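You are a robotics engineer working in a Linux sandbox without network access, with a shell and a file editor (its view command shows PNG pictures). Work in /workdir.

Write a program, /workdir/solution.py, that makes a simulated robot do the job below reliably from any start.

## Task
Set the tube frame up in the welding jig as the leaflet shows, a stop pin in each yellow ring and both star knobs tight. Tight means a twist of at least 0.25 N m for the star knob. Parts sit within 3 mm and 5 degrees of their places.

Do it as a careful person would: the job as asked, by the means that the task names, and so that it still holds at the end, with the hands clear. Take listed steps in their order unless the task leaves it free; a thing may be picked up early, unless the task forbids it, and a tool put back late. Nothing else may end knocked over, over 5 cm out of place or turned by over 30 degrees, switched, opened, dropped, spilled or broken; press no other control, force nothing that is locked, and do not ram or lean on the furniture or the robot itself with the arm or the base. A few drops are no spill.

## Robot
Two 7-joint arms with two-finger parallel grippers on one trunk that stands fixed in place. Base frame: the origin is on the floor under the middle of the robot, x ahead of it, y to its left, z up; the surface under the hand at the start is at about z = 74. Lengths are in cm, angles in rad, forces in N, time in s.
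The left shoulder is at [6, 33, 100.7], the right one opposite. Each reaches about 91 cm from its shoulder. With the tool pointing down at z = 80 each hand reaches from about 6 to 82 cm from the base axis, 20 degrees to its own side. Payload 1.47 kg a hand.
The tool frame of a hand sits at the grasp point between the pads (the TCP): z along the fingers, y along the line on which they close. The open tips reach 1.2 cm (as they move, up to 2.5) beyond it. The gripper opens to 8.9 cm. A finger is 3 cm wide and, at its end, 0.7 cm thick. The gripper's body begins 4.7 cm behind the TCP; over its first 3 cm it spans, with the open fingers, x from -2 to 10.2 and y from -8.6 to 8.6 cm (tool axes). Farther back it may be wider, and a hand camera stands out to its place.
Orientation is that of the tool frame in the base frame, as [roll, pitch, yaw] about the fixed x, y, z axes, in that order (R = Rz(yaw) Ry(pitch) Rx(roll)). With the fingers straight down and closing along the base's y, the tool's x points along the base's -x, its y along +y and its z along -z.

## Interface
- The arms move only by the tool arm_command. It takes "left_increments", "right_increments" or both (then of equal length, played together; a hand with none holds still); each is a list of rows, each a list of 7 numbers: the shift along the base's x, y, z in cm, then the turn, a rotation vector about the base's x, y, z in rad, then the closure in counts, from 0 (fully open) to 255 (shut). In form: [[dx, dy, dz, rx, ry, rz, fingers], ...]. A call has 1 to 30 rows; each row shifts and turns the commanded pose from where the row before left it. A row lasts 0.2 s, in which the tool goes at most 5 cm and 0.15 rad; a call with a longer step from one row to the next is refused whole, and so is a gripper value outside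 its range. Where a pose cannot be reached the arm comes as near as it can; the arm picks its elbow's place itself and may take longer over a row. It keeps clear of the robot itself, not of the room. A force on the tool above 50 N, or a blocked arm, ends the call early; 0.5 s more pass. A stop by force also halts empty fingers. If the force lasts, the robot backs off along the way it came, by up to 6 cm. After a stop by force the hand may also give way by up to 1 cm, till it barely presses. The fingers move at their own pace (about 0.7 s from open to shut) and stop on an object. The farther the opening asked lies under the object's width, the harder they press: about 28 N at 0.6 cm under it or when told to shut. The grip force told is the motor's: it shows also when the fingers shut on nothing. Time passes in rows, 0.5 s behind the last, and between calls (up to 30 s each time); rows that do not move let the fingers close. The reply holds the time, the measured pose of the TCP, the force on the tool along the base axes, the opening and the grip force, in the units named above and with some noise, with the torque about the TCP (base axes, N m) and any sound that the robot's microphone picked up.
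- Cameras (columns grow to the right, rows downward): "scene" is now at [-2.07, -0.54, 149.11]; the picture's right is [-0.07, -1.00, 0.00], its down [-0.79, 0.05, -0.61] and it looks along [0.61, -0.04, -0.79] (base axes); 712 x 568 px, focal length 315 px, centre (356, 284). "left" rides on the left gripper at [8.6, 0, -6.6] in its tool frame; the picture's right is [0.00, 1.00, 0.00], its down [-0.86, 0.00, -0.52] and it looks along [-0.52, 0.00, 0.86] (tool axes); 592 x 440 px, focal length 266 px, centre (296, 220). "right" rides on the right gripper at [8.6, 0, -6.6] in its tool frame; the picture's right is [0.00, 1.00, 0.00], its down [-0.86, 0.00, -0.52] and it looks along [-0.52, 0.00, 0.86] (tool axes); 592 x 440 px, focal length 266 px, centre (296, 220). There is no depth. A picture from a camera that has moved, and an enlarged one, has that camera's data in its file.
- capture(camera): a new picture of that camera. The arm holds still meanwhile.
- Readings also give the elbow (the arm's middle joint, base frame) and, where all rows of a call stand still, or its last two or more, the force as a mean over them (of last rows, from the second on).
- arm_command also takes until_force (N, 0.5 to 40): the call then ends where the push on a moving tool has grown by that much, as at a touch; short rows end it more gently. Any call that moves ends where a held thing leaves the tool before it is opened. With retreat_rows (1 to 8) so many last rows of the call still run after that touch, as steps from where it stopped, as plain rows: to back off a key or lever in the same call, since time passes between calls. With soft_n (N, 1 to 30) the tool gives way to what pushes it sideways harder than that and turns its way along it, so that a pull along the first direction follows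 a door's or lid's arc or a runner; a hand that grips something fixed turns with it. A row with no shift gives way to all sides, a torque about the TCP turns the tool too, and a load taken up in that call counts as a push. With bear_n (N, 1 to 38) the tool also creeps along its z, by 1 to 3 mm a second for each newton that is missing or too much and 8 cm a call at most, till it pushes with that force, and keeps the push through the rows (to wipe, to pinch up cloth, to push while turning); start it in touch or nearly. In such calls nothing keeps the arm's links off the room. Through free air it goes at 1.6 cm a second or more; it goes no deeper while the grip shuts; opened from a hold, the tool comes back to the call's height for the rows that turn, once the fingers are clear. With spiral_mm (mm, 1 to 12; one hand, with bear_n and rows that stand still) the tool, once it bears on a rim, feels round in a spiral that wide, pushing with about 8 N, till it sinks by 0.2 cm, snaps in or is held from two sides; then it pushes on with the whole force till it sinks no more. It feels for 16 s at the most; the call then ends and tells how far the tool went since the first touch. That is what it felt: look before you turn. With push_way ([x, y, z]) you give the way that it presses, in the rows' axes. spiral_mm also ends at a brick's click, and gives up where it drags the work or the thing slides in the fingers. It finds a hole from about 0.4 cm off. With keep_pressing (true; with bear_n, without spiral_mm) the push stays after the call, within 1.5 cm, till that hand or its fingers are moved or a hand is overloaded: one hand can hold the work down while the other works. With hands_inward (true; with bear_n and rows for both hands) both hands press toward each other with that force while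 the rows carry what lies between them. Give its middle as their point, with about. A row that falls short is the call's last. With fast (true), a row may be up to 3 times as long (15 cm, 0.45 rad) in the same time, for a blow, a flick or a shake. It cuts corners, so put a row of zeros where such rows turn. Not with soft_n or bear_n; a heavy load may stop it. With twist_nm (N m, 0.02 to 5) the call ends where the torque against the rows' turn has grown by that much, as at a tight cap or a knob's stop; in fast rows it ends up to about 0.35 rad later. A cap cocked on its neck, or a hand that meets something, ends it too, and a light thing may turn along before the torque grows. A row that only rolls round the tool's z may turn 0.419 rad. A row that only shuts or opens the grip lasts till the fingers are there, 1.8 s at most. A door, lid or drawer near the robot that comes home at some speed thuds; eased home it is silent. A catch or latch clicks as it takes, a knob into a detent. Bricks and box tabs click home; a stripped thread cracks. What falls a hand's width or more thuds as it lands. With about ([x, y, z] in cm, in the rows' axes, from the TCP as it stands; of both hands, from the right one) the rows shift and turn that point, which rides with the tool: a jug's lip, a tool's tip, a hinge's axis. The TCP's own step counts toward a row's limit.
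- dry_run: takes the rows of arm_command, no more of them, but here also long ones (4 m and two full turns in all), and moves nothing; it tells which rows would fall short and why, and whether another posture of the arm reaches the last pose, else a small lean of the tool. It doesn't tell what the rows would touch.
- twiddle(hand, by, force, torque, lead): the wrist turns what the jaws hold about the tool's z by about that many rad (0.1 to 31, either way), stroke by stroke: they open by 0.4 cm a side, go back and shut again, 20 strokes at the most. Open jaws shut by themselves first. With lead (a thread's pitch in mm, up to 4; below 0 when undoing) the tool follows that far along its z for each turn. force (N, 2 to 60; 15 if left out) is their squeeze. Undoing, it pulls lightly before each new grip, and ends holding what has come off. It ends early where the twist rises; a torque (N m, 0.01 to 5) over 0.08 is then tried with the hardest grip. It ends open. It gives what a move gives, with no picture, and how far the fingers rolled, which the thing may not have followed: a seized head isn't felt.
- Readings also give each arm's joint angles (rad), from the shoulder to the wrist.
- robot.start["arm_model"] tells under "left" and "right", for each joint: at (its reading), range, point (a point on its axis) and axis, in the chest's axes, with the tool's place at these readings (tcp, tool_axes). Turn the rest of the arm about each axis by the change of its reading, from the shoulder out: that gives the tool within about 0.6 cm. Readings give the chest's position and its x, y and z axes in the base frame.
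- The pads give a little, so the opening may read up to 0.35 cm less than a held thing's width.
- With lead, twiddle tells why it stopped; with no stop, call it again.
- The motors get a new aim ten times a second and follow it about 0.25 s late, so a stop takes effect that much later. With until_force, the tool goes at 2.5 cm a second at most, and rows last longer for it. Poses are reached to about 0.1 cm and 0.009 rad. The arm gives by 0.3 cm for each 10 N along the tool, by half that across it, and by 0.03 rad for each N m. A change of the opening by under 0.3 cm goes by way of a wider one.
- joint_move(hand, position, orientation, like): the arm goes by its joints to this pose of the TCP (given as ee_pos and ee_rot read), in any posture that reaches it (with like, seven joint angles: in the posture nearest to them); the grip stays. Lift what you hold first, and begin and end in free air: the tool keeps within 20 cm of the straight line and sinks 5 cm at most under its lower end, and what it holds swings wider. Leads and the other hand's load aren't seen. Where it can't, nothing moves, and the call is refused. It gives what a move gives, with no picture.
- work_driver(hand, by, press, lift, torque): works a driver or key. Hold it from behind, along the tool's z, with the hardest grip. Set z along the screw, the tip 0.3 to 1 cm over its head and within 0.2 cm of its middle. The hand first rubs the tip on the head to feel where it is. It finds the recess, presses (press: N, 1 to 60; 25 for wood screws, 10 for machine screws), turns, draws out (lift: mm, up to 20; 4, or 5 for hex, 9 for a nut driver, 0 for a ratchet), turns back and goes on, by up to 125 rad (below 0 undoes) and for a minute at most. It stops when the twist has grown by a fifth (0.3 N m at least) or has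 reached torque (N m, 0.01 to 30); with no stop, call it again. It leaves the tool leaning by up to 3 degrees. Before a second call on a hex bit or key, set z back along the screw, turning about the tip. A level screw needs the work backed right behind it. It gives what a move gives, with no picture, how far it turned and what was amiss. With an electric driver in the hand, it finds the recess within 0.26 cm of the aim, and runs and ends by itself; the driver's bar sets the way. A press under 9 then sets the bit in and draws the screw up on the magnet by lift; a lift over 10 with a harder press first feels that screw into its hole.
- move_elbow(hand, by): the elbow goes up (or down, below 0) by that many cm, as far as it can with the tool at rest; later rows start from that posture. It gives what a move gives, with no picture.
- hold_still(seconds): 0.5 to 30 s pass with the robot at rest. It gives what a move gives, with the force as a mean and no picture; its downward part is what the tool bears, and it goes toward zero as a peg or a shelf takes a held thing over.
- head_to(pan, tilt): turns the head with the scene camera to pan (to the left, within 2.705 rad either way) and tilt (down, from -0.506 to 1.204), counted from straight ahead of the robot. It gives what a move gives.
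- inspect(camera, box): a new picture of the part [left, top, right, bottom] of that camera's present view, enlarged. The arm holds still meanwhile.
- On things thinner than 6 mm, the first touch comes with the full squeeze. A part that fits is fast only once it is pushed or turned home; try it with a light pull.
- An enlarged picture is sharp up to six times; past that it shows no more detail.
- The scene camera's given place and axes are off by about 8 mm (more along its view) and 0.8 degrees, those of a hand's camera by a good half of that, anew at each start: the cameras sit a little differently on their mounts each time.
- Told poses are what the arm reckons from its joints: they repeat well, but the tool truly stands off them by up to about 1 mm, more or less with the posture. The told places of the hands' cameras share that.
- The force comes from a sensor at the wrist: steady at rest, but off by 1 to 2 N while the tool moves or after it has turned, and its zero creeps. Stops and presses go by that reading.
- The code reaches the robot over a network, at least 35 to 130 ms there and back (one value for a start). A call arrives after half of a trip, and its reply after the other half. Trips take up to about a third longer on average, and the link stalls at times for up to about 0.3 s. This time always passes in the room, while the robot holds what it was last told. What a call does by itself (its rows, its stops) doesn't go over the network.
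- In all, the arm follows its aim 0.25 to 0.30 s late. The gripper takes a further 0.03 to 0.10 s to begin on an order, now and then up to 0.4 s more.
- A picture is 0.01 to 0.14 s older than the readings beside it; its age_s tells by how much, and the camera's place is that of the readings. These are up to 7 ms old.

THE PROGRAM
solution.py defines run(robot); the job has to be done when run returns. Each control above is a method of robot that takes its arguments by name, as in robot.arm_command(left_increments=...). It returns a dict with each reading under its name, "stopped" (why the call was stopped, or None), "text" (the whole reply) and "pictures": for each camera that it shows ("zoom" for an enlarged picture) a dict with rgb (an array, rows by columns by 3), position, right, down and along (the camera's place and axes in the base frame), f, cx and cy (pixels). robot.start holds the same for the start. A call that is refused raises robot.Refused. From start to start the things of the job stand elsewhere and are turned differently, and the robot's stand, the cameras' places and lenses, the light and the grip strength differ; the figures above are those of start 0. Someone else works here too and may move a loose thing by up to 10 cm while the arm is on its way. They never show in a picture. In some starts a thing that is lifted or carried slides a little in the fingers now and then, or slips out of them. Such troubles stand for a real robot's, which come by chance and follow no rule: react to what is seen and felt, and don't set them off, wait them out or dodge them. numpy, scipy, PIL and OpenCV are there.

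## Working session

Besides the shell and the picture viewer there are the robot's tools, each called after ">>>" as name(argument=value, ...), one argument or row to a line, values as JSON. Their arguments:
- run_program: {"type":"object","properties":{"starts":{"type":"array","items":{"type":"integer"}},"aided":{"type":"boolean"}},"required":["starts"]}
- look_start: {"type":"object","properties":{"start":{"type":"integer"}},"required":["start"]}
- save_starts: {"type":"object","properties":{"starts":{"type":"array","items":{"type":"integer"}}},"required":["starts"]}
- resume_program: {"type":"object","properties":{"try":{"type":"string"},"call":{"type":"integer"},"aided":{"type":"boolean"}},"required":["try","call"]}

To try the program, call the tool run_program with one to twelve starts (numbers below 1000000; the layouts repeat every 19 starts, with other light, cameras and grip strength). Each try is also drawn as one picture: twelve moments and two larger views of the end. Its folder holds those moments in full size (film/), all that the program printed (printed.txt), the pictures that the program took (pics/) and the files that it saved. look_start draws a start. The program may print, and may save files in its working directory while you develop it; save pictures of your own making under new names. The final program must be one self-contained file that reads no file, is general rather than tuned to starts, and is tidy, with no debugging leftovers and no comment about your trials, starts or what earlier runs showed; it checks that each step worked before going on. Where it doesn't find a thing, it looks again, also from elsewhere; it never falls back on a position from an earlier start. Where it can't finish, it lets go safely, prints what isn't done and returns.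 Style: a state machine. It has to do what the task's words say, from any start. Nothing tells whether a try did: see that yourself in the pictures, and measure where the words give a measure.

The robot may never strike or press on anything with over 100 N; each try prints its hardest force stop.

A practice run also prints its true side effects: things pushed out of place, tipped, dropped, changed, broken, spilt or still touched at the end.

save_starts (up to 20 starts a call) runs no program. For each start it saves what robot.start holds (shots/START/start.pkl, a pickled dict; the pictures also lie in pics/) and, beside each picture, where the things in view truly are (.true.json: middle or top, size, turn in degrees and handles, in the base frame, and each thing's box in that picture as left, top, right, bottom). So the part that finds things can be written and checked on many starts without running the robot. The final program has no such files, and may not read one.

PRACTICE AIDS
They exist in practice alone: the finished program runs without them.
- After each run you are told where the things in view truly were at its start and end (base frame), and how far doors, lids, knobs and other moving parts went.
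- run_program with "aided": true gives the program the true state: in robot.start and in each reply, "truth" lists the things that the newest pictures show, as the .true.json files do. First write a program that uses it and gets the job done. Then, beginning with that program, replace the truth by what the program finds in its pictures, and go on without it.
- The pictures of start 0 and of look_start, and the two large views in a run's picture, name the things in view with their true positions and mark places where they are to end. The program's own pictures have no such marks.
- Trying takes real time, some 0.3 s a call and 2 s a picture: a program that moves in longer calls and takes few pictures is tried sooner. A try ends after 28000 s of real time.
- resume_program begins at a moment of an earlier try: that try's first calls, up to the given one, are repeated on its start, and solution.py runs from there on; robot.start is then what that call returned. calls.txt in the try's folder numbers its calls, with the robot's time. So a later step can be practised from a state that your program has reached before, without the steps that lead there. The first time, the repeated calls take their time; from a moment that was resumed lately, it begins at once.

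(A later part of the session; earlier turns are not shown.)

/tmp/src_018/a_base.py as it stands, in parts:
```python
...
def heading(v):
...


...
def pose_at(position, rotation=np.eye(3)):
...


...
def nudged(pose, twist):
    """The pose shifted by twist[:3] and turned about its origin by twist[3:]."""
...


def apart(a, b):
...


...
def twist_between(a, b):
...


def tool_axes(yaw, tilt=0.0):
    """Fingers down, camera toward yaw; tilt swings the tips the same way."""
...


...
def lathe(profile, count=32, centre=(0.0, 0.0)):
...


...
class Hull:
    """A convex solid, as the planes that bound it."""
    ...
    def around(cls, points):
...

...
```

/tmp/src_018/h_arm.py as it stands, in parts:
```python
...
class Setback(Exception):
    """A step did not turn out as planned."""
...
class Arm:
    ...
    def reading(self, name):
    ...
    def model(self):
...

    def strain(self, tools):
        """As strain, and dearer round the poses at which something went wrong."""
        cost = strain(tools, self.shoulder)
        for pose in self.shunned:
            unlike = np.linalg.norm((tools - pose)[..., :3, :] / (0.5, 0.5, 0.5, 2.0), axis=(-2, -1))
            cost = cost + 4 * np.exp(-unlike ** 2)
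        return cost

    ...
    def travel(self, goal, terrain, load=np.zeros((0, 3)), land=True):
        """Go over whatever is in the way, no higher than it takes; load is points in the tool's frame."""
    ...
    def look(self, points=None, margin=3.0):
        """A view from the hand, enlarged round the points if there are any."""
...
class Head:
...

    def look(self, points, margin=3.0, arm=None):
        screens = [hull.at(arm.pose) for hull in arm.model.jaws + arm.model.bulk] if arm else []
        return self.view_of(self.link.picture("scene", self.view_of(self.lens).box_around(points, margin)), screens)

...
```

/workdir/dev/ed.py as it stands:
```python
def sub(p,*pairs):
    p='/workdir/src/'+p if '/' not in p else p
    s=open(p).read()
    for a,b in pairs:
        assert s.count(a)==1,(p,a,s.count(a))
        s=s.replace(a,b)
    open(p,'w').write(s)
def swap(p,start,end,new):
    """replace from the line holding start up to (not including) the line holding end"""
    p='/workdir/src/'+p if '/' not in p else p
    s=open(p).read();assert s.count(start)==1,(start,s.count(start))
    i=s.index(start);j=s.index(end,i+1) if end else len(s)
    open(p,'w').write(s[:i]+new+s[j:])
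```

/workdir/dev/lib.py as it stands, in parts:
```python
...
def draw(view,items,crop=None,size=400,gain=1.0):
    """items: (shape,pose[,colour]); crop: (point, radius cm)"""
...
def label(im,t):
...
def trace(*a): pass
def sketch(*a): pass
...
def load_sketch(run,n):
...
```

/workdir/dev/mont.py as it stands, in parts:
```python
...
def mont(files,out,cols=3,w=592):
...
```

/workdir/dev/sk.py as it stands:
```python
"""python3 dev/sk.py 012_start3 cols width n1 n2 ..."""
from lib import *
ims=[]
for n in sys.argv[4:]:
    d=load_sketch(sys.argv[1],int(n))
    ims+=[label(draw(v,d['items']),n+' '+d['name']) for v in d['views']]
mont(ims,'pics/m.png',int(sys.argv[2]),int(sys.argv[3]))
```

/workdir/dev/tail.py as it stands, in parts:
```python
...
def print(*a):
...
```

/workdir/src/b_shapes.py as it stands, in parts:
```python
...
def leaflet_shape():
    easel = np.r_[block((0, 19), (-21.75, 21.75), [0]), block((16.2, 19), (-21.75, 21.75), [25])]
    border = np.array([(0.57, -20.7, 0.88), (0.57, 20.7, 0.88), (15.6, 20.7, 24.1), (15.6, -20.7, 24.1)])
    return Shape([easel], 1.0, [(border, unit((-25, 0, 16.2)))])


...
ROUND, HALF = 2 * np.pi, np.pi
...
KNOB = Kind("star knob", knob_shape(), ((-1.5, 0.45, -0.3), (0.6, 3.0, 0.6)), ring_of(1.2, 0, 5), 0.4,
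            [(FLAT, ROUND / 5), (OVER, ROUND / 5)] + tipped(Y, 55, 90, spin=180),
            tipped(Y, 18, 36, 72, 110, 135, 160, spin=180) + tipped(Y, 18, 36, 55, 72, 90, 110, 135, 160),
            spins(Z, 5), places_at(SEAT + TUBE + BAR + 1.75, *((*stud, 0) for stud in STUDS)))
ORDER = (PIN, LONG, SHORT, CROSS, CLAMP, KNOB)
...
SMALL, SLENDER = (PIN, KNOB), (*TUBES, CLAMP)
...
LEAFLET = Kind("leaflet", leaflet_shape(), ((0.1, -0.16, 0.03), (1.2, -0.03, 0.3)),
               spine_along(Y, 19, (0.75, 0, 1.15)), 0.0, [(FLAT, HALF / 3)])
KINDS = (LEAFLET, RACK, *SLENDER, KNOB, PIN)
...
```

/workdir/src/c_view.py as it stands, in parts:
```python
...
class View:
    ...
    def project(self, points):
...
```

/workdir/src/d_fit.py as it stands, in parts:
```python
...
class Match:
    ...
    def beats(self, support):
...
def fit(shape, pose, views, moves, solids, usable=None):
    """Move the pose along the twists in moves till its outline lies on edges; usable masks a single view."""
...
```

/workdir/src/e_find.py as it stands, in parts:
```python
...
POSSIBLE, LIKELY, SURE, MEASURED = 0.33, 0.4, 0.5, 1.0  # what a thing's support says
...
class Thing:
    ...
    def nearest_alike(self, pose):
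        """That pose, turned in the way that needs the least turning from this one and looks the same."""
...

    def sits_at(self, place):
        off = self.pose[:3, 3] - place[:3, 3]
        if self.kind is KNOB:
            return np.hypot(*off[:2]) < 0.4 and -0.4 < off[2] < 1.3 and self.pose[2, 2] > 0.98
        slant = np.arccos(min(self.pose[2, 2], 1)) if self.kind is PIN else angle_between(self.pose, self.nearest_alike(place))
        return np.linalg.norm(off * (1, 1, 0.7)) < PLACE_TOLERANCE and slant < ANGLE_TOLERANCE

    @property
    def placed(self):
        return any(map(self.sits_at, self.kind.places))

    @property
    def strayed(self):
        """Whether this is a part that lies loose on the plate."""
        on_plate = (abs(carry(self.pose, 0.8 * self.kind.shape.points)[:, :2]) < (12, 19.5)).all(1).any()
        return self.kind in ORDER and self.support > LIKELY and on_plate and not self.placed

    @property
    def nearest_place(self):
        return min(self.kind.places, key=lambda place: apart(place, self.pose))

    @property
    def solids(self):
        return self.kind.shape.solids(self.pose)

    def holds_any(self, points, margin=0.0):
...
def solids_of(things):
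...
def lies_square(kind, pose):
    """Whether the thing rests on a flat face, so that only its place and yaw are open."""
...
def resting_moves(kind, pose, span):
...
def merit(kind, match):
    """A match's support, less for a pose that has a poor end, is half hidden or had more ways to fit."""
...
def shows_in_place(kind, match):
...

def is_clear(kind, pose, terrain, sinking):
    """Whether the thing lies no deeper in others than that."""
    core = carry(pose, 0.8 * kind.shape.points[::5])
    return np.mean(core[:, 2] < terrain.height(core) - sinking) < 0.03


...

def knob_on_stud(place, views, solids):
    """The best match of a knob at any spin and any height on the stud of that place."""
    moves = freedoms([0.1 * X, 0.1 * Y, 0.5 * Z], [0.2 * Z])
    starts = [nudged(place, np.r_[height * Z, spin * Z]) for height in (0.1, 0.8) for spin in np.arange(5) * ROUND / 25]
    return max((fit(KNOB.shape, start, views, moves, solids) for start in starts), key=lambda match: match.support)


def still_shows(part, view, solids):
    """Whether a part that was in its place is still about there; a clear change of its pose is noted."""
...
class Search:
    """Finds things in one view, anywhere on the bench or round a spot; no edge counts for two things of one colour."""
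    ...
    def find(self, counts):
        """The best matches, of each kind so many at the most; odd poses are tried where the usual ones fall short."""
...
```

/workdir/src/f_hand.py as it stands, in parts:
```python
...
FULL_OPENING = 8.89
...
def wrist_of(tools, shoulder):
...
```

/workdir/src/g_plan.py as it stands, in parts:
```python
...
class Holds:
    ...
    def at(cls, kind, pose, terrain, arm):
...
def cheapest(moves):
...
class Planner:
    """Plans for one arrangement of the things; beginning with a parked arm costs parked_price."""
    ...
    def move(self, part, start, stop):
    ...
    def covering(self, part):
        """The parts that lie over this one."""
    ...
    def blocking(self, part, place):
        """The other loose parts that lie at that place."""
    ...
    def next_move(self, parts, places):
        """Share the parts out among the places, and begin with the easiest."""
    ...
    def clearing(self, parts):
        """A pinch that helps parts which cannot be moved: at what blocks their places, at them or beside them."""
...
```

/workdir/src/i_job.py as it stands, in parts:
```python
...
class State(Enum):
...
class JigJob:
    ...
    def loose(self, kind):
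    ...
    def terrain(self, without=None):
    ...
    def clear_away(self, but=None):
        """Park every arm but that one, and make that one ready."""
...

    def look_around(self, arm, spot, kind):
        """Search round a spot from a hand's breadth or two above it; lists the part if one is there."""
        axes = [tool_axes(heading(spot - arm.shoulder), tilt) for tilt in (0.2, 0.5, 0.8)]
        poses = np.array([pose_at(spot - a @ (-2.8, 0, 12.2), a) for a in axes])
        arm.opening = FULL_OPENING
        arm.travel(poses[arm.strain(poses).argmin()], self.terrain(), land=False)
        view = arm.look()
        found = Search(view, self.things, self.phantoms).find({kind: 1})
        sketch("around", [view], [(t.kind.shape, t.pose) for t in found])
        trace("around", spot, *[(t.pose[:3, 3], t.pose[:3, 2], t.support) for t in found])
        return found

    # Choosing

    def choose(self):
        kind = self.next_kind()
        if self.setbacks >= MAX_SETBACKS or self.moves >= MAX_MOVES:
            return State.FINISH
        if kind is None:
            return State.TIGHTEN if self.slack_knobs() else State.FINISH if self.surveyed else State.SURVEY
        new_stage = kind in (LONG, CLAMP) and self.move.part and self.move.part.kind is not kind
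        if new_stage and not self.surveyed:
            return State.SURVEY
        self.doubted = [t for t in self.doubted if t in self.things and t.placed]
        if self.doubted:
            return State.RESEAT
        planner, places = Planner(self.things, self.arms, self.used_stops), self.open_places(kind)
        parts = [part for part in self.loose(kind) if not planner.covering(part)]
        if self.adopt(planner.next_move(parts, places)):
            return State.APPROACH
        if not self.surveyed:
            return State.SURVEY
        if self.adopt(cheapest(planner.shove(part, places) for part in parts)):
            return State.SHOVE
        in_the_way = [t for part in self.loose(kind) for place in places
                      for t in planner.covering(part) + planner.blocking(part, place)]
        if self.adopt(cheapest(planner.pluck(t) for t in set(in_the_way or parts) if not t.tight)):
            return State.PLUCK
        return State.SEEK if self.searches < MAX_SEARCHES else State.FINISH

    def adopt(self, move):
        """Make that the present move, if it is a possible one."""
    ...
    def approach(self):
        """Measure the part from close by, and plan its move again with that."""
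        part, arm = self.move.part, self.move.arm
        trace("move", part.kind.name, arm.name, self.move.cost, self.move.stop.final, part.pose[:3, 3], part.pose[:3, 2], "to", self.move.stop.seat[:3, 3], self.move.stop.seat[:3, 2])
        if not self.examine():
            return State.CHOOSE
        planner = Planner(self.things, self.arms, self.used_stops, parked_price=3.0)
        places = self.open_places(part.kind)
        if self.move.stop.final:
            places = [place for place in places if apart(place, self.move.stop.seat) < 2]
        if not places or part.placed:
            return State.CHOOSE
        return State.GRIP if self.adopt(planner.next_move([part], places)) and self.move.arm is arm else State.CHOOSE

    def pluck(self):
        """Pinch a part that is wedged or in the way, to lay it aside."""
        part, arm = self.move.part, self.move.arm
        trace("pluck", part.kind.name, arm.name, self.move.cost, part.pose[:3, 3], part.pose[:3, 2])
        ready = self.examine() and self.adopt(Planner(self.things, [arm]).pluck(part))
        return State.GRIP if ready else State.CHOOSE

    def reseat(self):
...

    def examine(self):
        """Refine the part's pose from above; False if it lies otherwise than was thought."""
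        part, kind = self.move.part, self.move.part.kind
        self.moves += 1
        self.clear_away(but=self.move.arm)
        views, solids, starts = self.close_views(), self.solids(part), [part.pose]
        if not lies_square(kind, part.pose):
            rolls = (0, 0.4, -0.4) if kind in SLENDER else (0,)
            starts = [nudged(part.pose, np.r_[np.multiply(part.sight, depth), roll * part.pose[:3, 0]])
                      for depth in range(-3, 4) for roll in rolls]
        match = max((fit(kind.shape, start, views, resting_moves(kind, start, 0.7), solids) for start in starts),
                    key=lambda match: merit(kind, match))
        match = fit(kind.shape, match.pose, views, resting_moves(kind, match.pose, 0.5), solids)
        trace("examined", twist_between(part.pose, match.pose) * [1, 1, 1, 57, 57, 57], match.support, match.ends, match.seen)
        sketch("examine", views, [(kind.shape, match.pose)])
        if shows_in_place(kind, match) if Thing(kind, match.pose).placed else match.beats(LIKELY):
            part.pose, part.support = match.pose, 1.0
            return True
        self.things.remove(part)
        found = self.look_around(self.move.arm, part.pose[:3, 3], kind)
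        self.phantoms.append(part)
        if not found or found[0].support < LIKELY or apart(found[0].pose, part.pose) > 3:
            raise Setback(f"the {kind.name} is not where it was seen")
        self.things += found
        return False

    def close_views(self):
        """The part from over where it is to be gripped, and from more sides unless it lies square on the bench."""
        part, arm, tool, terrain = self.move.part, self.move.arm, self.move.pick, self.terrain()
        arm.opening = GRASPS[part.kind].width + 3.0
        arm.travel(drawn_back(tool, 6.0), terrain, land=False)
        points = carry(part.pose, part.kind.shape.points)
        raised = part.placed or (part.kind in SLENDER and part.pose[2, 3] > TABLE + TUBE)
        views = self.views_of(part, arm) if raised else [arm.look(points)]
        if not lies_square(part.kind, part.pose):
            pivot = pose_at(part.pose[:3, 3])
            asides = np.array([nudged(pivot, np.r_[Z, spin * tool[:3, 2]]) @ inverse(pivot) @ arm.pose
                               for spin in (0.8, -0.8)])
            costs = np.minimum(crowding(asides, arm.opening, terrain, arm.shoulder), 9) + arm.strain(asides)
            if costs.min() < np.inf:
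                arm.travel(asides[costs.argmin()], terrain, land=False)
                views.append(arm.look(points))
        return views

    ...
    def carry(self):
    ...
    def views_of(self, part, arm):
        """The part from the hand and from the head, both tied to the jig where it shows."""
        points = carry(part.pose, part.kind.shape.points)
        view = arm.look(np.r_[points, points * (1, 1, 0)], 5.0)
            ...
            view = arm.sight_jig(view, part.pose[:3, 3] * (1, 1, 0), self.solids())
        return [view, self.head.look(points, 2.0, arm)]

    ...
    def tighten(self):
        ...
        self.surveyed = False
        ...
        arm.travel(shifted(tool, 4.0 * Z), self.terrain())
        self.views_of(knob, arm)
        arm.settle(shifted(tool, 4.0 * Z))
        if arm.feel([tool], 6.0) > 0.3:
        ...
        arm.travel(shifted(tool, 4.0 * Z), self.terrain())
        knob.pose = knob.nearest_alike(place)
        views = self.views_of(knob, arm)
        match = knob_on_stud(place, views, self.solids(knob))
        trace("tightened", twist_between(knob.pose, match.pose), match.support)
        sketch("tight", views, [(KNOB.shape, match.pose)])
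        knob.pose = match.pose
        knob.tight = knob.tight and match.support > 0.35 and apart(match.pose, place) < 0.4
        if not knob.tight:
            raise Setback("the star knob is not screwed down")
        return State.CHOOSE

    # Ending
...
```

```bash
cd /workdir && python3 - <<'EOF'
import sys;sys.path.insert(0,'dev')
from ed import *
sub('e_find.py',
("""def knob_on_stud(""","""def best_match(kind, starts, views, solids):
    matches = [fit(kind.shape, start, views, resting_moves(kind, start, 0.7), solids) for start in starts]
    pose = max(matches, key=lambda match: merit(kind, match)).pose
    return fit(kind.shape, pose, views, resting_moves(kind, pose, 0.5), solids)


def knob_on_stud("""),
("""    @property
    def nearest_place""","""    @property
    def look_alikes(self):
        \"\"\"The poses that would have looked much the same to the camera that found it.\"\"\"
        if lies_square(self.kind, self.pose):
            return [self.pose]
        rolls = (0, 0.4, -0.4) if self.kind in SLENDER else (0,)
        return [nudged(self.pose, np.r_[np.multiply(self.sight, depth), roll * self.pose[:3, 0]])
                for depth in range(-3, 4) for roll in rolls]

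    @property
    def nearest_place"""))
swap('i_job.py',"    def examine","    def close_views",'''    def examine(self):
        """Refine the part's pose from above; False if it lies otherwise than was thought."""
        part, kind = self.move.part, self.move.part.kind
        self.moves += 1
        self.clear_away(but=self.move.arm)
        views, solids, found = self.close_views(), self.solids(part), []
        match = best_match(kind, part.look_alikes, views, solids)
        if not match.beats(0.65 if kind is KNOB else 0.55):
            trace("doubtful", match.support, match.ends)
            found = self.look_around(self.move.arm, part.pose[:3, 3], kind, instead_of=part)
            match = best_match(kind, [match.pose] + [pose for t in found for pose in t.look_alikes], views, solids)
        trace("examined", twist_between(part.pose, match.pose) * [1, 1, 1, 57, 57, 57], match.support, match.ends, match.seen)
        sketch("examine", views, [(kind.shape, match.pose)])
        if shows_in_place(kind, match) if Thing(kind, match.pose).placed else match.beats(LIKELY):
            part.pose, part.support = match.pose, MEASURED
            return True
        self.things.remove(part)
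        self.phantoms.append(part)
        if not found or found[0].support < LIKELY:
            raise Setback(f"the {kind.name} is not where it was seen")
        self.things += found
        return False

''')
swap('i_job.py',"    def look_around","    # Choosing",'''    def look_around(self, arm, spot, kind, instead_of=None):
        """Search from over a spot, or just round it for a better match of a part; lists what is found."""
        axes = [tool_axes(heading(spot - arm.shoulder), tilt) for tilt in (0.2, 0.5, 0.8)]
        poses = np.array([pose_at(spot - a @ (-2.8, 0, 12.2), a) for a in axes])
        arm.opening = FULL_OPENING
        arm.travel(poses[arm.strain(poses).argmin()], self.terrain(), land=False)
        view, others = arm.look(), [t for t in self.things if t is not instead_of]
        found = Search(view, others, self.phantoms, spot if instead_of else None).find({kind: 1})
        sketch("around", [view], [(t.kind.shape, t.pose) for t in found])
        trace("around", spot, *[(t.pose[:3, 3], t.pose[:3, 2], t.support) for t in found])
        return found

''')
sub('i_job.py',
("""        parts = [part for part in self.loose(kind) if not planner.covering(part)]
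""","""        wanted = [t for t in self.things if t.strayed] or self.loose(kind)
        parts = [part for part in wanted if part.kind is kind and not planner.covering(part)]
"""),
("""        in_the_way = [t for part in self.loose(kind) for place in places
                      for t in planner.covering(part) + planner.blocking(part, place)]
        if self.adopt(cheapest(planner.pluck(t) for t in set(in_the_way or parts) if not t.tight)):
""","""        if self.adopt(planner.clearing(wanted)):
"""),
("""        ready = self.examine() and self.adopt(Planner(self.things, [arm]).pluck(part))
        return State.GRIP if ready else State.CHOOSE
""","""        placed, planner = part.placed, Planner(self.things, [arm])
        as_thought = self.examine() and part.placed == placed and not planner.covering(part)
        return State.GRIP if as_thought and self.adopt(planner.pluck(part)) else State.CHOOSE
"""),
("""        if not places or part.placed:
""","""        if not places or part.placed or planner.covering(part):
"""),
("""        self.views_of(knob, arm)
        arm.settle""","""        self.measure_knob(knob, arm)
        arm.settle"""),
("""        knob.pose = knob.nearest_alike(place)
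        views = self.views_of(knob, arm)
        match = knob_on_stud(place, views, self.solids(knob))
        trace("tightened", twist_between(knob.pose, match.pose), match.support)
        sketch("tight", views, [(KNOB.shape, match.pose)])
        knob.pose = match.pose
        knob.tight = knob.tight and match.support > 0.35 and apart(match.pose, place) < 0.4
        if not knob.tight:
            raise Setback("the star knob is not screwed down")
        return State.CHOOSE
""","""        self.measure_knob(knob, arm)
        knob.tight = knob.tight and apart(knob.pose, place) < 0.4
        if not knob.tight:
            raise Setback("the star knob is not screwed down")
        return State.CHOOSE

    def measure_knob(self, knob, arm):
        views = self.views_of(knob, arm)
        match = knob_on_stud(knob.nearest_place, views, self.solids(knob))
        trace("knob", twist_between(knob.pose, match.pose), match.support)
        sketch("knob", views, [(KNOB.shape, match.pose)])
        if match.support < LIKELY:
            self.things.remove(knob)
            raise Setback("the star knob is not on its stud")
        knob.pose = match.pose
"""))
EOF
grep -h "^tightened" runs/01[5-8]*/trace.txt | awk '{print $NF}' | sort -n | tr '\n' ' '
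cat > dev/t_clear.py <<'EOF'
"""redo surveys and plan clearing: run:n"""
from lib import *
cv2.setNumThreads(1)
class A:
    def __init__(s,n,eye): s.name=n;s.shoulder=np.array([-55.5,eye[1]+(33 if n=='L' else -33),23.45]);s.parked=False
    def strain(s,t): return strain(t,s.shoulder)
for a in sys.argv[1:]:
    r,n=a.split(':');d=load_sketch(r,int(n));v=d['views'][0]
    placed=[t for t in load_sketch(r,int(n)-1)['others'] if t.placed]
    kept=[p for p in placed if still_shows(p,v,solids_of(t for t in placed if t is not p))]
    S=Search(v,kept);S.find({k:max(len(k.places),1)-sum(t.kind is k for t in kept) for k in KINDS})
    th=S.things;arms=[A(n,v.eye) for n in 'LR'];print(a)
    for step in range(6):
        t0=time.time()
        strays=[t for t in th if t.strayed]
        if not strays: break
        for t in strays: t.support=MEASURED
        kind=next(k for k in ORDER if sum(t.kind is k and t.placed for t in th)<len(k.places))
        places=[p for p in kind.places if not any(t.kind is kind and t.sits_at(p) for t in th)]
        P=Planner(th,arms)
        m=P.next_move([t for t in strays if t.kind is kind and not P.covering(t)],places)
        if m.cost==np.inf: m=P.clearing(strays)
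        if m.cost==np.inf: print('  stuck');break
        print('  ','move' if m.stop else 'pluck',m.part.kind.name,m.part.pose[:3,3],m.part.pose[:3,2],'%.1f'%m.cost,m.arm.name,'close',m.pick[:3,1],'z',m.pick[:3,2],m.openings[0],'%.0fs'%(time.time()-t0))
        th.remove(m.part)
EOF
export OMP_NUM_THREADS=1 OPENBLAS_NUM_THREADS=1
(python3 dev/t_clear.py 018_start32:40 017_start22:23 018_start24:54 016_start18:70 018_start33:78 > /tmp/a.txt 2>&1 &
python3 dev/t_clear.py 018_start26:81 018_start26:91 018_start31:58 018_start34:77 016_start6:118 016_start15:43 > /tmp/b.txt 2>&1; wait); cat /tmp/a.txt /tmp/b.txt
```

```text
0.12 0.66 0.67 0.69 0.69 0.69 0.70 0.70 0.70 0.70 0.71 0.71 0.71 0.71 0.71 0.71 0.72 0.72 0.72 0.72 0.73 0.73 0.73 0.73 0.73 0.73 0.73 0.73 0.73 0.73 0.74 0.74 0.74 0.75 0.75 0.75 0.76 0.76 0.76 018_start32:40
   pluck stop pin [-2.19  3.7   1.07] [-0.11 -0.99 -0.04] 0.4 L close [-0.04 -1.    0.  ] z [ 0.  0. -1.] 5.0 6s
017_start22:23
018_start24:54
   move cross tube [  2.81 -11.05   2.42] [-0.3  -0.06  0.95] 5.8 R close [0.4  0.9  0.18] z [ 0.07  0.17 -0.98] 4.1 1s
016_start18:70
   move cross tube [ 1.04 -5.51  2.39] [-0.22 -0.    0.98] 3.6 R close [ 0.1  -1.    0.02] z [ 0.22  0.   -0.98] 4.1 0s
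018_start33:78
   move star knob [ 5.76 13.94  4.17] [0. 0. 1.] 0.0 L close [ 0.01 -1.    0.  ] z [ 0.  0. -1.] 5.9 0s
018_start26:81
   pluck clamp bar [0.06 7.49 3.04] [0. 0. 1.] 1.2 L close [ 0. -1.  0.] z [ 0.  0. -1.] 3.5 0s
   pluck star knob [ 1.05 10.15  1.91] [ 0.2  -0.74  0.64] -0.8 L close [-1.   -0.01  0.  ] z [ 0.   -0.34 -0.94] 5.0 3s
018_start26:91
   pluck clamp bar [0.06 7.49 3.04] [0. 0. 1.] -0.2 L close [ 0. -1.  0.] z [ 0.  0. -1.] 3.5 7s
   pluck star knob [-3.2   4.13  1.79] [ 0.02 -0.72  0.69] 4.8 L close [ 0.03 -1.    0.  ] z [ 0.34  0.01 -0.94] 3.5 3s
018_start31:58
   move clamp bar [-1.19 14.8   3.02] [0. 0. 1.] 0.3 R close [-0.03 -1.    0.  ] z [ 0.  0. -1.] 4.1 0s
018_start34:77
   pluck star knob [4.3  4.25 1.79] [-0.44 -0.85  0.28] 10.5 L close [-0.94 -0.16 -0.3 ] z [ 0.29  0.05 -0.96] 5.0 6s
016_start6:118
   pluck star knob [ 4.09 -4.43  2.2 ] [ 0.7  -0.72  0.01] 5.4 R close [ 0.7  -0.71  0.  ] z [ 0.24  0.24 -0.94] 3.0 5s
016_start15:43
   move long tube [-4.92 -9.26  2.19] [-0.01 -0.08  1.  ] 0.5 R close [ 0.95 -0.31 -0.01] z [ 0.01  0.08 -1.  ] 4.1 0s
```

```bash
cd /workdir && cat > dev/t_dbg.py <<'EOF'
from lib import *
cv2.setNumThreads(1)
for r in sys.argv[1:]:
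    d=load_sketch(r,1);v=d['views'][0]
    old=next(t for t in d['others'] if t.kind is LEAFLET)
    S=Search(v,[]);new=S.find({LEAFLET:1})[0]
    print(r,old.pose[:2,3],new.pose[:2,3],'%.2f'%new.support,end=' | ')
EOF
export OMP_NUM_THREADS=1 OPENBLAS_NUM_THREADS=1
(python3 dev/t_dbg.py 014_start14 015_start10 015_start12 015_start2 017_start30 017_start20 017_start21 016_start6 > /tmp/a.txt 2>&1 & python3 dev/t_dbg.py 018_start24 018_start27 018_start29 018_start34 018_start35 017_start22 017_start23 017_start37 > /tmp/b.txt 2>&1; wait); cat /tmp/a.txt /tmp/b.txt; echo; grep -B4 -A1 -E "^examined .*\] 0\.[0-4]" runs/017*/trace.txt runs/018_start2[379]*/trace.txt runs/018_start35/trace.txt | grep -E "move|examined|sketch|pluck" | cut -c1-150
```

```text
014_start14 [19.03 -4.19] [19.06 -5.22] 0.62 | 015_start10 [18.68  1.16] [18.35  0.12] 0.60 | 015_start12 [18.15  4.25] [17.82  3.19] 0.65 | 015_start2 [20.37 -0.65] [20.01 -0.67] 0.63 | 017_start30 [19.31  4.17] [18.9   3.13] 0.60 | 017_start20 [20.36  0.48] [20.   -0.58] 0.59 | 017_start21 [20.35 -0.63] [19.99 -0.64] 0.62 | 016_start6 [21.86 -0.15] [20.26 -0.48] 0.51 | 018_start24 [20.36  0.46] [20.02 -0.59] 0.55 | 018_start27 [20.38  0.36] [20.01 -0.69] 0.63 | 018_start29 [19.92  0.62] [18.33  1.17] 0.63 | 018_start34 [20.35  0.61] [20.    0.63] 0.61 | 018_start35 [20.86 -0.41] [19.26  0.2 ] 0.63 | 017_start22 [20.23 -1.86] [19.85 -2.91] 0.58 | 017_start23 [20.34  0.47] [19.99  0.48] 0.63 | 017_start37 [20.37  0.5 ] [20.01  0.52] 0.64 | 
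runs/018_start23/trace.txt:examined [-0.22 -0.12 0.39 12.02 4.03 -2.42] 0.23 0.15 1.74
runs/018_start23/trace.txt-sketch 79 examine
runs/018_start23/trace.txt:examined [0.22 0.06 0.39 -2.20 -6.22 -1.84] 0.48 0.32 1.77
runs/018_start23/trace.txt-sketch 81 examine
runs/018_start27/trace.txt:examined [0.20 0.07 -0.52 -0.63 -4.54 -0.94] 0.49 0.17 1.90
runs/018_start27/trace.txt-sketch 53 examine
runs/018_start27/trace.txt:examined [0.06 0.10 0.07 0.74 -6.69 0.53] 0.46 0.19 2.08
runs/018_start27/trace.txt-sketch 55 examine
runs/018_start27/trace.txt:examined [0.06 0.11 0.08 0.78 -6.38 0.61] 0.46 0.19 2.07
runs/018_start27/trace.txt-sketch 57 examine
runs/018_start27/trace.txt:examined [-0.17 -0.03 0.20 1.34 -1.58 0.60] 0.46 0.19 2.09
runs/018_start27/trace.txt-sketch 60 examine
runs/018_start35/trace.txt:examined [-1.46 0.14 1.07 1.98 3.82 -0.01] 0.36 0.22 2.75
runs/018_start35/trace.txt-sketch 58 examine
```

```bash
cd /workdir && sed -i 's/21\.75/21.2/g; s/20\.7, 0.88/20.2, 0.88/g; s/20\.7, 24.1/20.2, 24.1/g' src/b_shapes.py && sed -n 57,61p src/b_shapes.py
export OMP_NUM_THREADS=1 OPENBLAS_NUM_THREADS=1
(python3 dev/t_dbg.py 014_start14 015_start10 015_start12 015_start2 017_start30 017_start20 017_start21 016_start6 > /tmp/a.txt 2>&1 & python3 dev/t_dbg.py 018_start24 018_start27 018_start29 018_start34 018_start35 017_start22 017_start23 017_start37 > /tmp/b.txt 2>&1; wait); cat /tmp/a.txt /tmp/b.txt; echo; grep -n -E "^(move|pluck|examined|!!|found|around|sketch)" runs/018_start27/trace.txt | sed -n '/sketch 49/,/sketch 66/p' | cut -c1-210; python3 dev/sk.py 018_start27 3 420 53 60
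```

```text
def leaflet_shape():
    easel = np.r_[block((0, 19), (-21.2, 21.2), [0]), block((16.2, 19), (-21.2, 21.2), [25])]
    border = np.array([(0.57, -20.2, 0.88), (0.57, 20.2, 0.88), (15.6, 20.2, 24.1), (15.6, -20.2, 24.1)])
    return Shape([easel], 1.0, [(border, unit((-25, 0, 16.2)))])

014_start14 [19.03 -4.19] [19.07 -4.69] 0.70 | 015_start10 [18.68  1.16] [18.34  0.64] 0.68 | 015_start12 [18.15  4.25] [17.81  3.71] 0.73 | 015_start2 [20.37 -0.65] [20.01 -0.15] 0.72 | 017_start30 [19.31  4.17] [18.93  3.66] 0.68 | 017_start20 [20.36  0.48] [20.   -0.05] 0.67 | 017_start21 [20.35 -0.63] [19.99 -0.11] 0.70 | 016_start6 [21.86 -0.15] [20.26  0.04] 0.57 | 018_start24 [20.36  0.46] [20.01 -0.06] 0.64 | 018_start27 [20.38  0.36] [20.01 -0.16] 0.71 | 018_start29 [19.92  0.62] [18.34  0.64] 0.72 | 018_start34 [20.35  0.61] [20.    0.11] 0.68 | 018_start35 [20.86 -0.41] [19.28 -0.33] 0.71 | 017_start22 [20.23 -1.86] [19.86 -2.37] 0.66 | 017_start23 [20.34  0.47] [19.99 -0.05] 0.68 | 017_start37 [20.37  0.5 ] [20.01 -0.  ] 0.70 | 
524:sketch 49 survey
525:found (leaflet [20.37 0.36 -3.25] 1.00 0.72) (pin rack [-3.01 29.63 -0.35] 1.00 0.63) (long tube [-13.85 -23.75 -2.00] 1.00 0.68) (short tube [-5.38 -37.43 -2.00] 1.00 0.72) (short tube [-13.14 -49.76 -2.00
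528:move long tube right 1.17 True [-13.85 -23.75 -2.00] [0.00 0.00 1.00] to [7.50 0.00 1.15] [0.00 0.00 1.00]
531:examined [-0.16 0.02 0.00 0.00 0.00 0.04] 0.86 0.58 0.72
532:sketch 50 examine
547:sketch 51 hold
553:sketch 52 rests
556:move long tube left 26.88 False [-9.14 -4.71 1.80] [0.82 0.17 0.54] to [-27.00 11.00 -1.64] [-0.58 0.00 0.82]
564:examined [0.20 0.07 -0.52 -0.63 -4.54 -0.94] 0.49 0.17 1.90
565:sketch 53 examine
568:sketch 54 around
569:around [-9.14 -4.71 1.80] ([-9.28 -4.92 2.03] [-0.65 -0.10 0.75] 0.45)
572:move long tube left 10.96 True [-9.28 -4.92 2.03] [-0.65 -0.10 0.75] to [-7.50 0.00 1.15] [0.00 0.00 1.00]
578:examined [0.06 0.10 0.07 0.74 -6.69 0.53] 0.46 0.19 2.08
579:sketch 55 examine
582:sketch 56 around
583:around [-9.28 -4.92 2.03] ([-9.28 -4.93 2.03] [-0.65 -0.10 0.76] 0.43)
586:move long tube left 11.23 True [-9.28 -4.93 2.03] [-0.65 -0.10 0.76] to [-7.50 0.00 1.15] [0.00 0.00 1.00]
592:examined [0.06 0.11 0.08 0.78 -6.38 0.61] 0.46 0.19 2.07
593:sketch 57 examine
596:sketch 58 around
597:around [-9.28 -4.93 2.03] ([-8.92 -6.80 1.90] [0.80 0.15 0.58] 0.39)
598:!! approach: the long tube is not where it was seen
604:sketch 59 survey
605:found (leaflet [20.37 -0.66 -3.25] 1.00 0.70) (pin rack [-3.01 29.64 -0.35] 1.00 0.64) (short tube [-5.37 -37.42 -2.00] 1.00 0.72) (short tube [-13.12 -49.75 -2.00] 1.00 0.68) (cross tube [5.64 -46.33 -2.00
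608:move long tube left 14.95 True [-9.04 -4.76 1.90] [-0.70 -0.09 0.70] to [-7.50 0.00 1.15] [0.00 0.00 1.00]
614:examined [-0.17 -0.03 0.20 1.34 -1.58 0.60] 0.46 0.19 2.09
615:sketch 60 examine
618:sketch 61 around
619:around [-9.04 -4.76 1.90] ([-7.80 -9.71 1.16] [0.98 0.17 -0.14] 0.41)
620:!! approach: the long tube is not where it was seen
626:sketch 62 survey
627:found (leaflet [20.38 -0.66 -3.25] 1.00 0.69) (pin rack [-3.01 29.65 -0.35] 1.00 0.64) (short tube [-5.37 -37.41 -2.00] 1.00 0.72) (short tube [-13.12 -49.74 -2.00] 1.00 0.67) (cross tube [5.64 -46.32 -2.00
632:sketch 63 around
633:around [15.00 8.00 -3.25]
636:sketch 64 around
637:around [15.00 -12.00 -3.25]
642:sketch 65 around
643:around [0.00 25.00 -3.25]
646:sketch 66 around
```

View /workdir/pics/m.png

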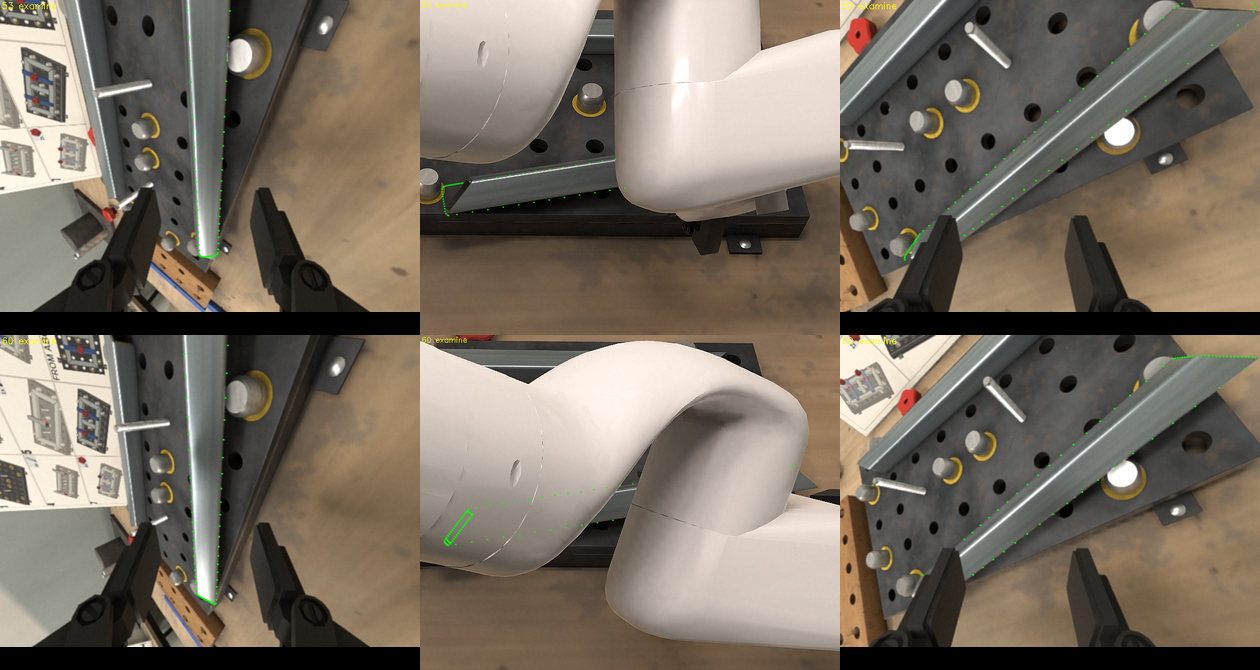

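```bash
cd /workdir && python3 - <<'EOF'
import sys;sys.path.insert(0,'dev')
from ed import *
sub('e_find.py',
("""        rolls = (0, 0.4, -0.4) if self.kind in SLENDER else (0,)
""","""        rolls = np.arange(0, 0.1 if self.kind in SMALL else ROUND, np.pi / 8)
"""))
sub('h_arm.py',
("""    def strain(self, tools):
""","""    @property
    def solids(self):
        \"\"\"The hand, and roughly the forearm and the upper arm.\"\"\"
        joints = wrist_of(self.pose, self.shoulder), carry(self.frame, self.reading("elbow")), self.shoulder
        ball = lathe([(-8, 4), (0, 9), (8, 4)], 8)
        limbs = [Hull.around([a + ball, b + ball]) for a, b in itertools.pairwise(joints)]
        return limbs + [hull.at(self.pose) for hull in self.model.jaws + self.model.bulk]

    def strain(self, tools):
"""),
("""    def look(self, points, margin=3.0, arm=None):
        screens = [hull.at(arm.pose) for hull in arm.model.jaws + arm.model.bulk] if arm else []
""","""    def look(self, points, margin, screens=()):
"""))
sub('i_job.py',("self.head.look(points, 2.0, arm)","self.head.look(points, 2.0, arm.solids)"))
EOF
cat > dev/t_dbg.py <<'EOF'
from lib import *
import re
ims=[]
for r,ns in (('018_start27',(53,60,51,52)),('017_start25',None),('017_start37',None)):
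    el={};e=None
    for l in open(f'runs/{r}/trace.txt'):
        if l.startswith('travel'): side=1 if 'left' in l else -1
        if l.startswith('joints'): e=np.array(l.split('[')[2].strip(']\n').split(),float)
        if l.startswith('calibrate'): pl=np.array(l.split('[')[2].split(']')[0].split(),float)
        if l.startswith('sketch'): el[int(l.split()[1])]=(e,side,l.split()[2])
    for n in ns or [n for n in el if el[n][2]=='hold'][1::5]:
        d=load_sketch(r,n);v=d['views'][1];e,side,_=el[n]
        sh=np.array([6,33*side,100.7])-pl;J=wrist_of(d['tool'],sh),e-pl,sh
        ball = lathe([(-8, 4), (0, 9), (8, 4)], 8)
        im=draw(v,d['items'][:1])
        for h in [Hull.around([a + ball, b + ball]) for a, b in itertools.pairwise(J)]+v.screens:
            cv2.polylines(im,[cv2.convexHull(v.project(h.corners).astype(np.int32))],True,(255,0,0),2)
        ims.append(label(im,f'{r}:{n}'))
mont(ims,'pics/m.png',4,320)
EOF
python3 dev/t_dbg.py
```

```text
(no output)
```

View /workdir/pics/m.png

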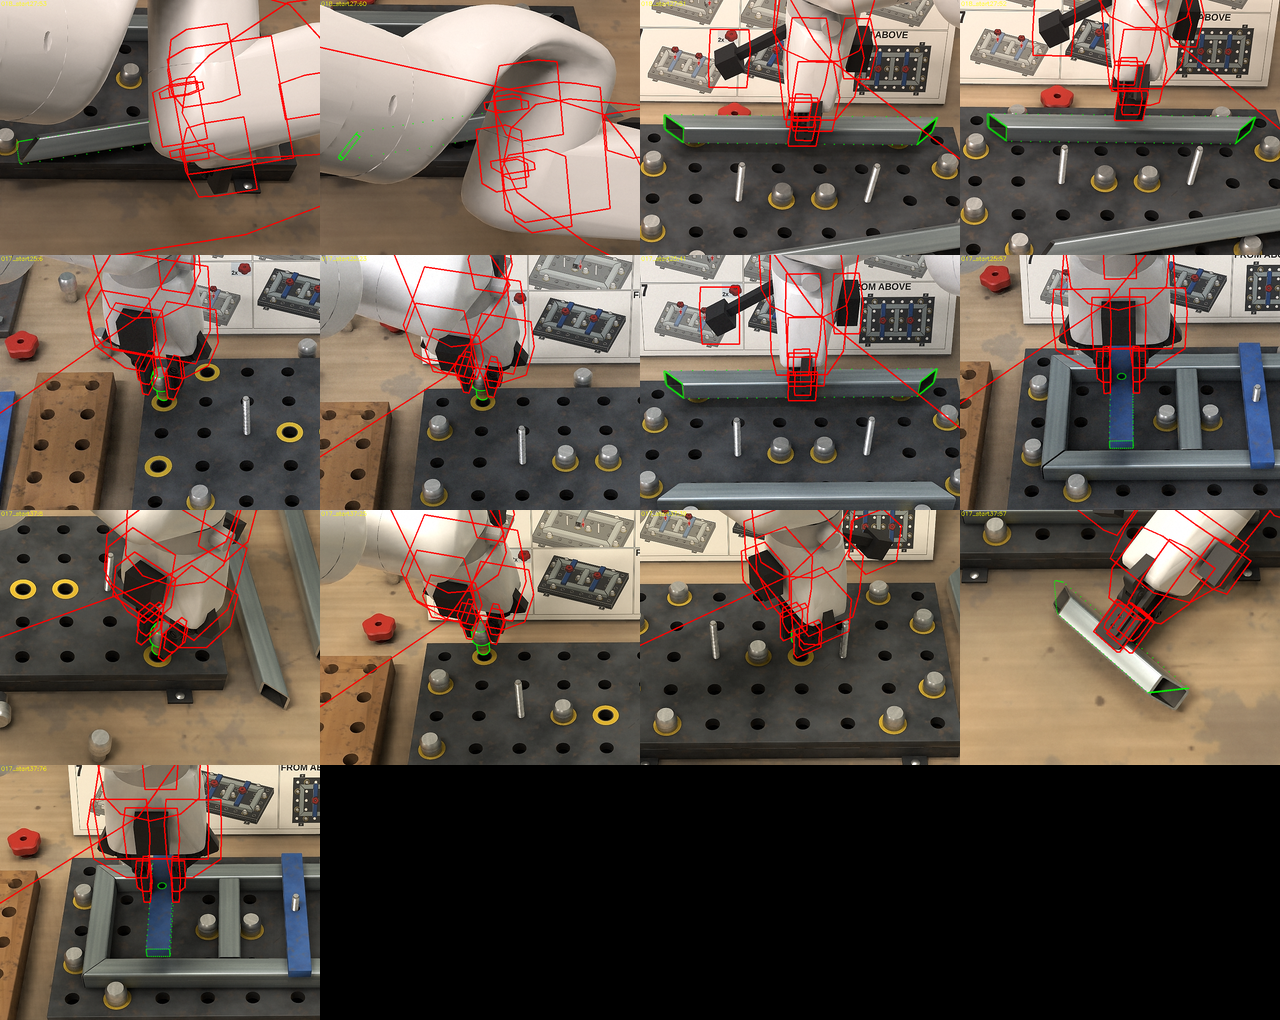

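```bash
cd /workdir && sed -i 's/lathe(\[(-8, 4), (0, 9), (8, 4)\], 8)/lathe([(-5, 3), (0, 6), (5, 3)], 8)/' src/h_arm.py dev/t_dbg.py && grep -E "^(move|pluck|examined|!!|around|sketch|hold|rests|width)" runs/017_start37/trace.txt | sed -n '/sketch 5[2] /,/sketch 66/p' | cut -c1-170; python3 dev/sk.py 017_start37 4 320 56 57 58 59 60
```

```text
sketch 52 hold
rests short tube [0.05 0.01 0.07 0.00 0.00 -0.03] 0.73 0.34 1.03
sketch 53 rests
move short tube right 2.72 True [-0.01 -15.05 0.87] [0.00 0.00 1.00] to [0.00 -15.00 1.15] [0.00 0.00 1.00]
examined [0.30 0.00 0.00 0.00 0.00 0.01] 0.73 0.14 1.16
sketch 54 examine
sketch 55 around
around [-0.01 -15.05 0.87] ([0.05 -15.14 1.15] [0.01 1.00 0.00] 0.51)
move short tube right 19.80 False [0.05 -15.14 1.15] [0.01 1.00 0.00] to [-24.00 0.00 -1.64] [-0.41 0.41 0.82]
examined [-0.02 0.15 0.00 -0.00 -0.00 0.73] 0.71 0.36 1.60
sketch 56 examine
width 2.47 [0.30 -0.30 0.10] [0.03 0.03 -0.03 -0.05 -0.08 0.02]
hold [0.10 -0.02 -0.24 -0.00 -0.02 0.02] 0.41 0.09 1.77
hold [0.13 -0.02 -0.24 -0.00 -0.03 0.03] 0.41 0.09 1.75
hold [0.14 -0.02 -0.24 -0.00 -0.04 0.03] 0.41 0.09 1.75
sketch 57 hold
!! lower: cannot see how the short tube sits in the fingers
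sketch 58 survey
move short tube right 0.61 True [-25.23 1.15 -2.00] [0.00 0.00 1.00] to [0.00 -15.00 1.15] [0.00 0.00 1.00]
examined [-0.01 0.02 0.00 0.00 0.00 -0.02] 0.70 0.58 1.00
sketch 59 examine
width 2.47 [0.10 -0.20 -0.30] [-0.02 -0.02 0.03 -0.02 0.06 0.18]
hold [0.05 0.01 -0.08 0.00 0.10 -0.08] 0.70 0.51 1.63
hold [0.05 0.01 -0.11 0.00 0.37 -0.11] 0.71 0.52 1.62
hold [0.05 0.01 -0.12 0.00 0.42 -0.11] 0.71 0.52 1.62
sketch 60 hold
rests short tube [-0.05 -0.10 -0.31 0.00 0.00 0.10] 0.74 0.16 1.16
sketch 61 rests
move short tube right 2.72 True [-0.05 -15.10 0.84] [0.00 0.00 1.00] to [0.00 -15.00 1.15] [0.00 0.00 1.00]
examined [0.34 0.00 0.00 0.00 0.00 -0.00] 0.73 0.15 1.15
sketch 62 examine
sketch 63 around
around [-0.05 -15.10 0.84] ([0.34 -15.18 2.61] [-0.14 0.10 0.99] 0.51)
move short tube right 1.44 True [0.34 -15.18 2.61] [-0.14 0.10 0.99] to [0.00 -15.00 1.15] [0.00 0.00 1.00]
examined [-0.39 0.13 -1.43 5.76 7.97 0.44] 0.70 0.67 2.16
sketch 64 examine
move cross tube right 1.68 True [13.52 -43.74 -2.00] [0.00 0.00 1.00] to [0.00 0.00 1.15] [0.00 0.00 1.00]
examined [-0.02 -0.03 0.00 0.00 0.00 -0.04] 0.76 0.57 1.00
sketch 65 examine
width 2.47 [-0.40 0.20 0.00] [-0.04 0.02 0.02 0.08 0.12 0.20]
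hold [0.02 0.00 -0.06 0.00 -0.19 -0.34] 0.70 0.63 1.54
hold [0.02 0.00 -0.04 0.00 -0.31 -0.34] 0.70 0.64 1.54
hold [0.02 0.00 -0.04 0.00 -0.34 -0.34] 0.70 0.64 1.54
sketch 66 hold
```

View /workdir/pics/m.png

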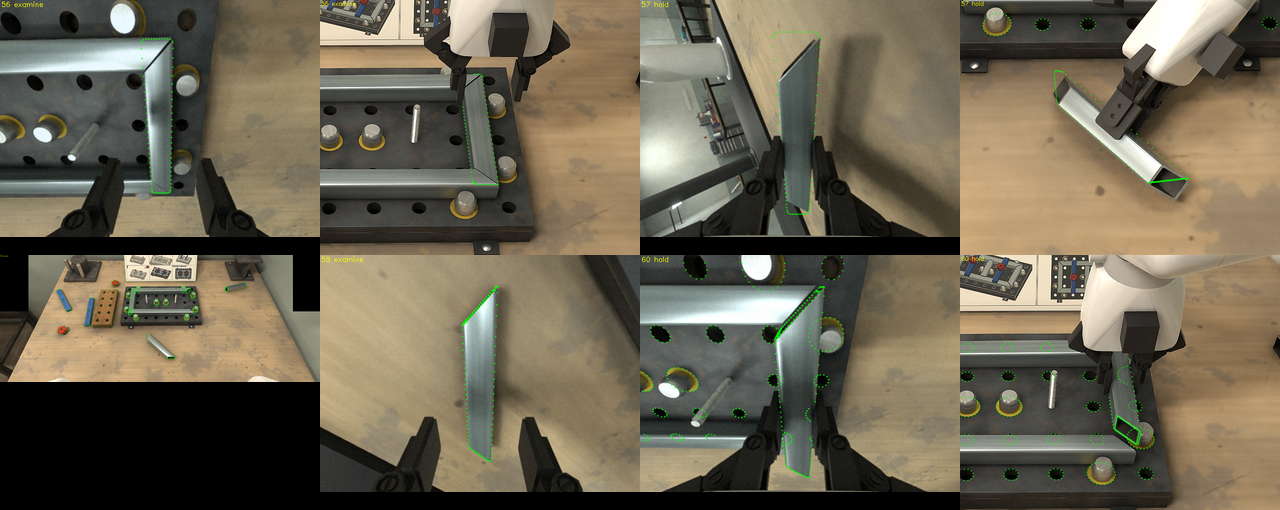

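```bash
cd /workdir && python3 - <<'EOF'
import sys;sys.path.insert(0,'dev')
from ed import *
sub('e_find.py',
("""def is_clear(""","""def is_credible(kind, match, support):
    \"\"\"Whether a close look bears the match out; a part in its place may have its ends hidden in joints.\"\"\"
    return shows_in_place(kind, match) if Thing(kind, match.pose).placed else match.beats(support)


def is_clear("""))
sub('i_job.py',("if not match.beats(0.65 if kind is KNOB else 0.55):","if not is_credible(kind, match, 0.65 if kind is KNOB else 0.55):"),
("if shows_in_place(kind, match) if Thing(kind, match.pose).placed else match.beats(LIKELY):","if is_credible(kind, match, LIKELY):"))
EOF
python3 dev/t_clear.py 018_start27:49; python3 dev/build.py dev/x_drop.py
```

```text
018_start27:49
   move long tube [-9.02 -5.02  1.75] [-0.52 -0.11  0.85] 7.4 L close [-0.83 -0.17 -0.53] z [ 0.52  0.11 -0.85] 4.1 2s
2275 lines
ATTR? capture 2249
```

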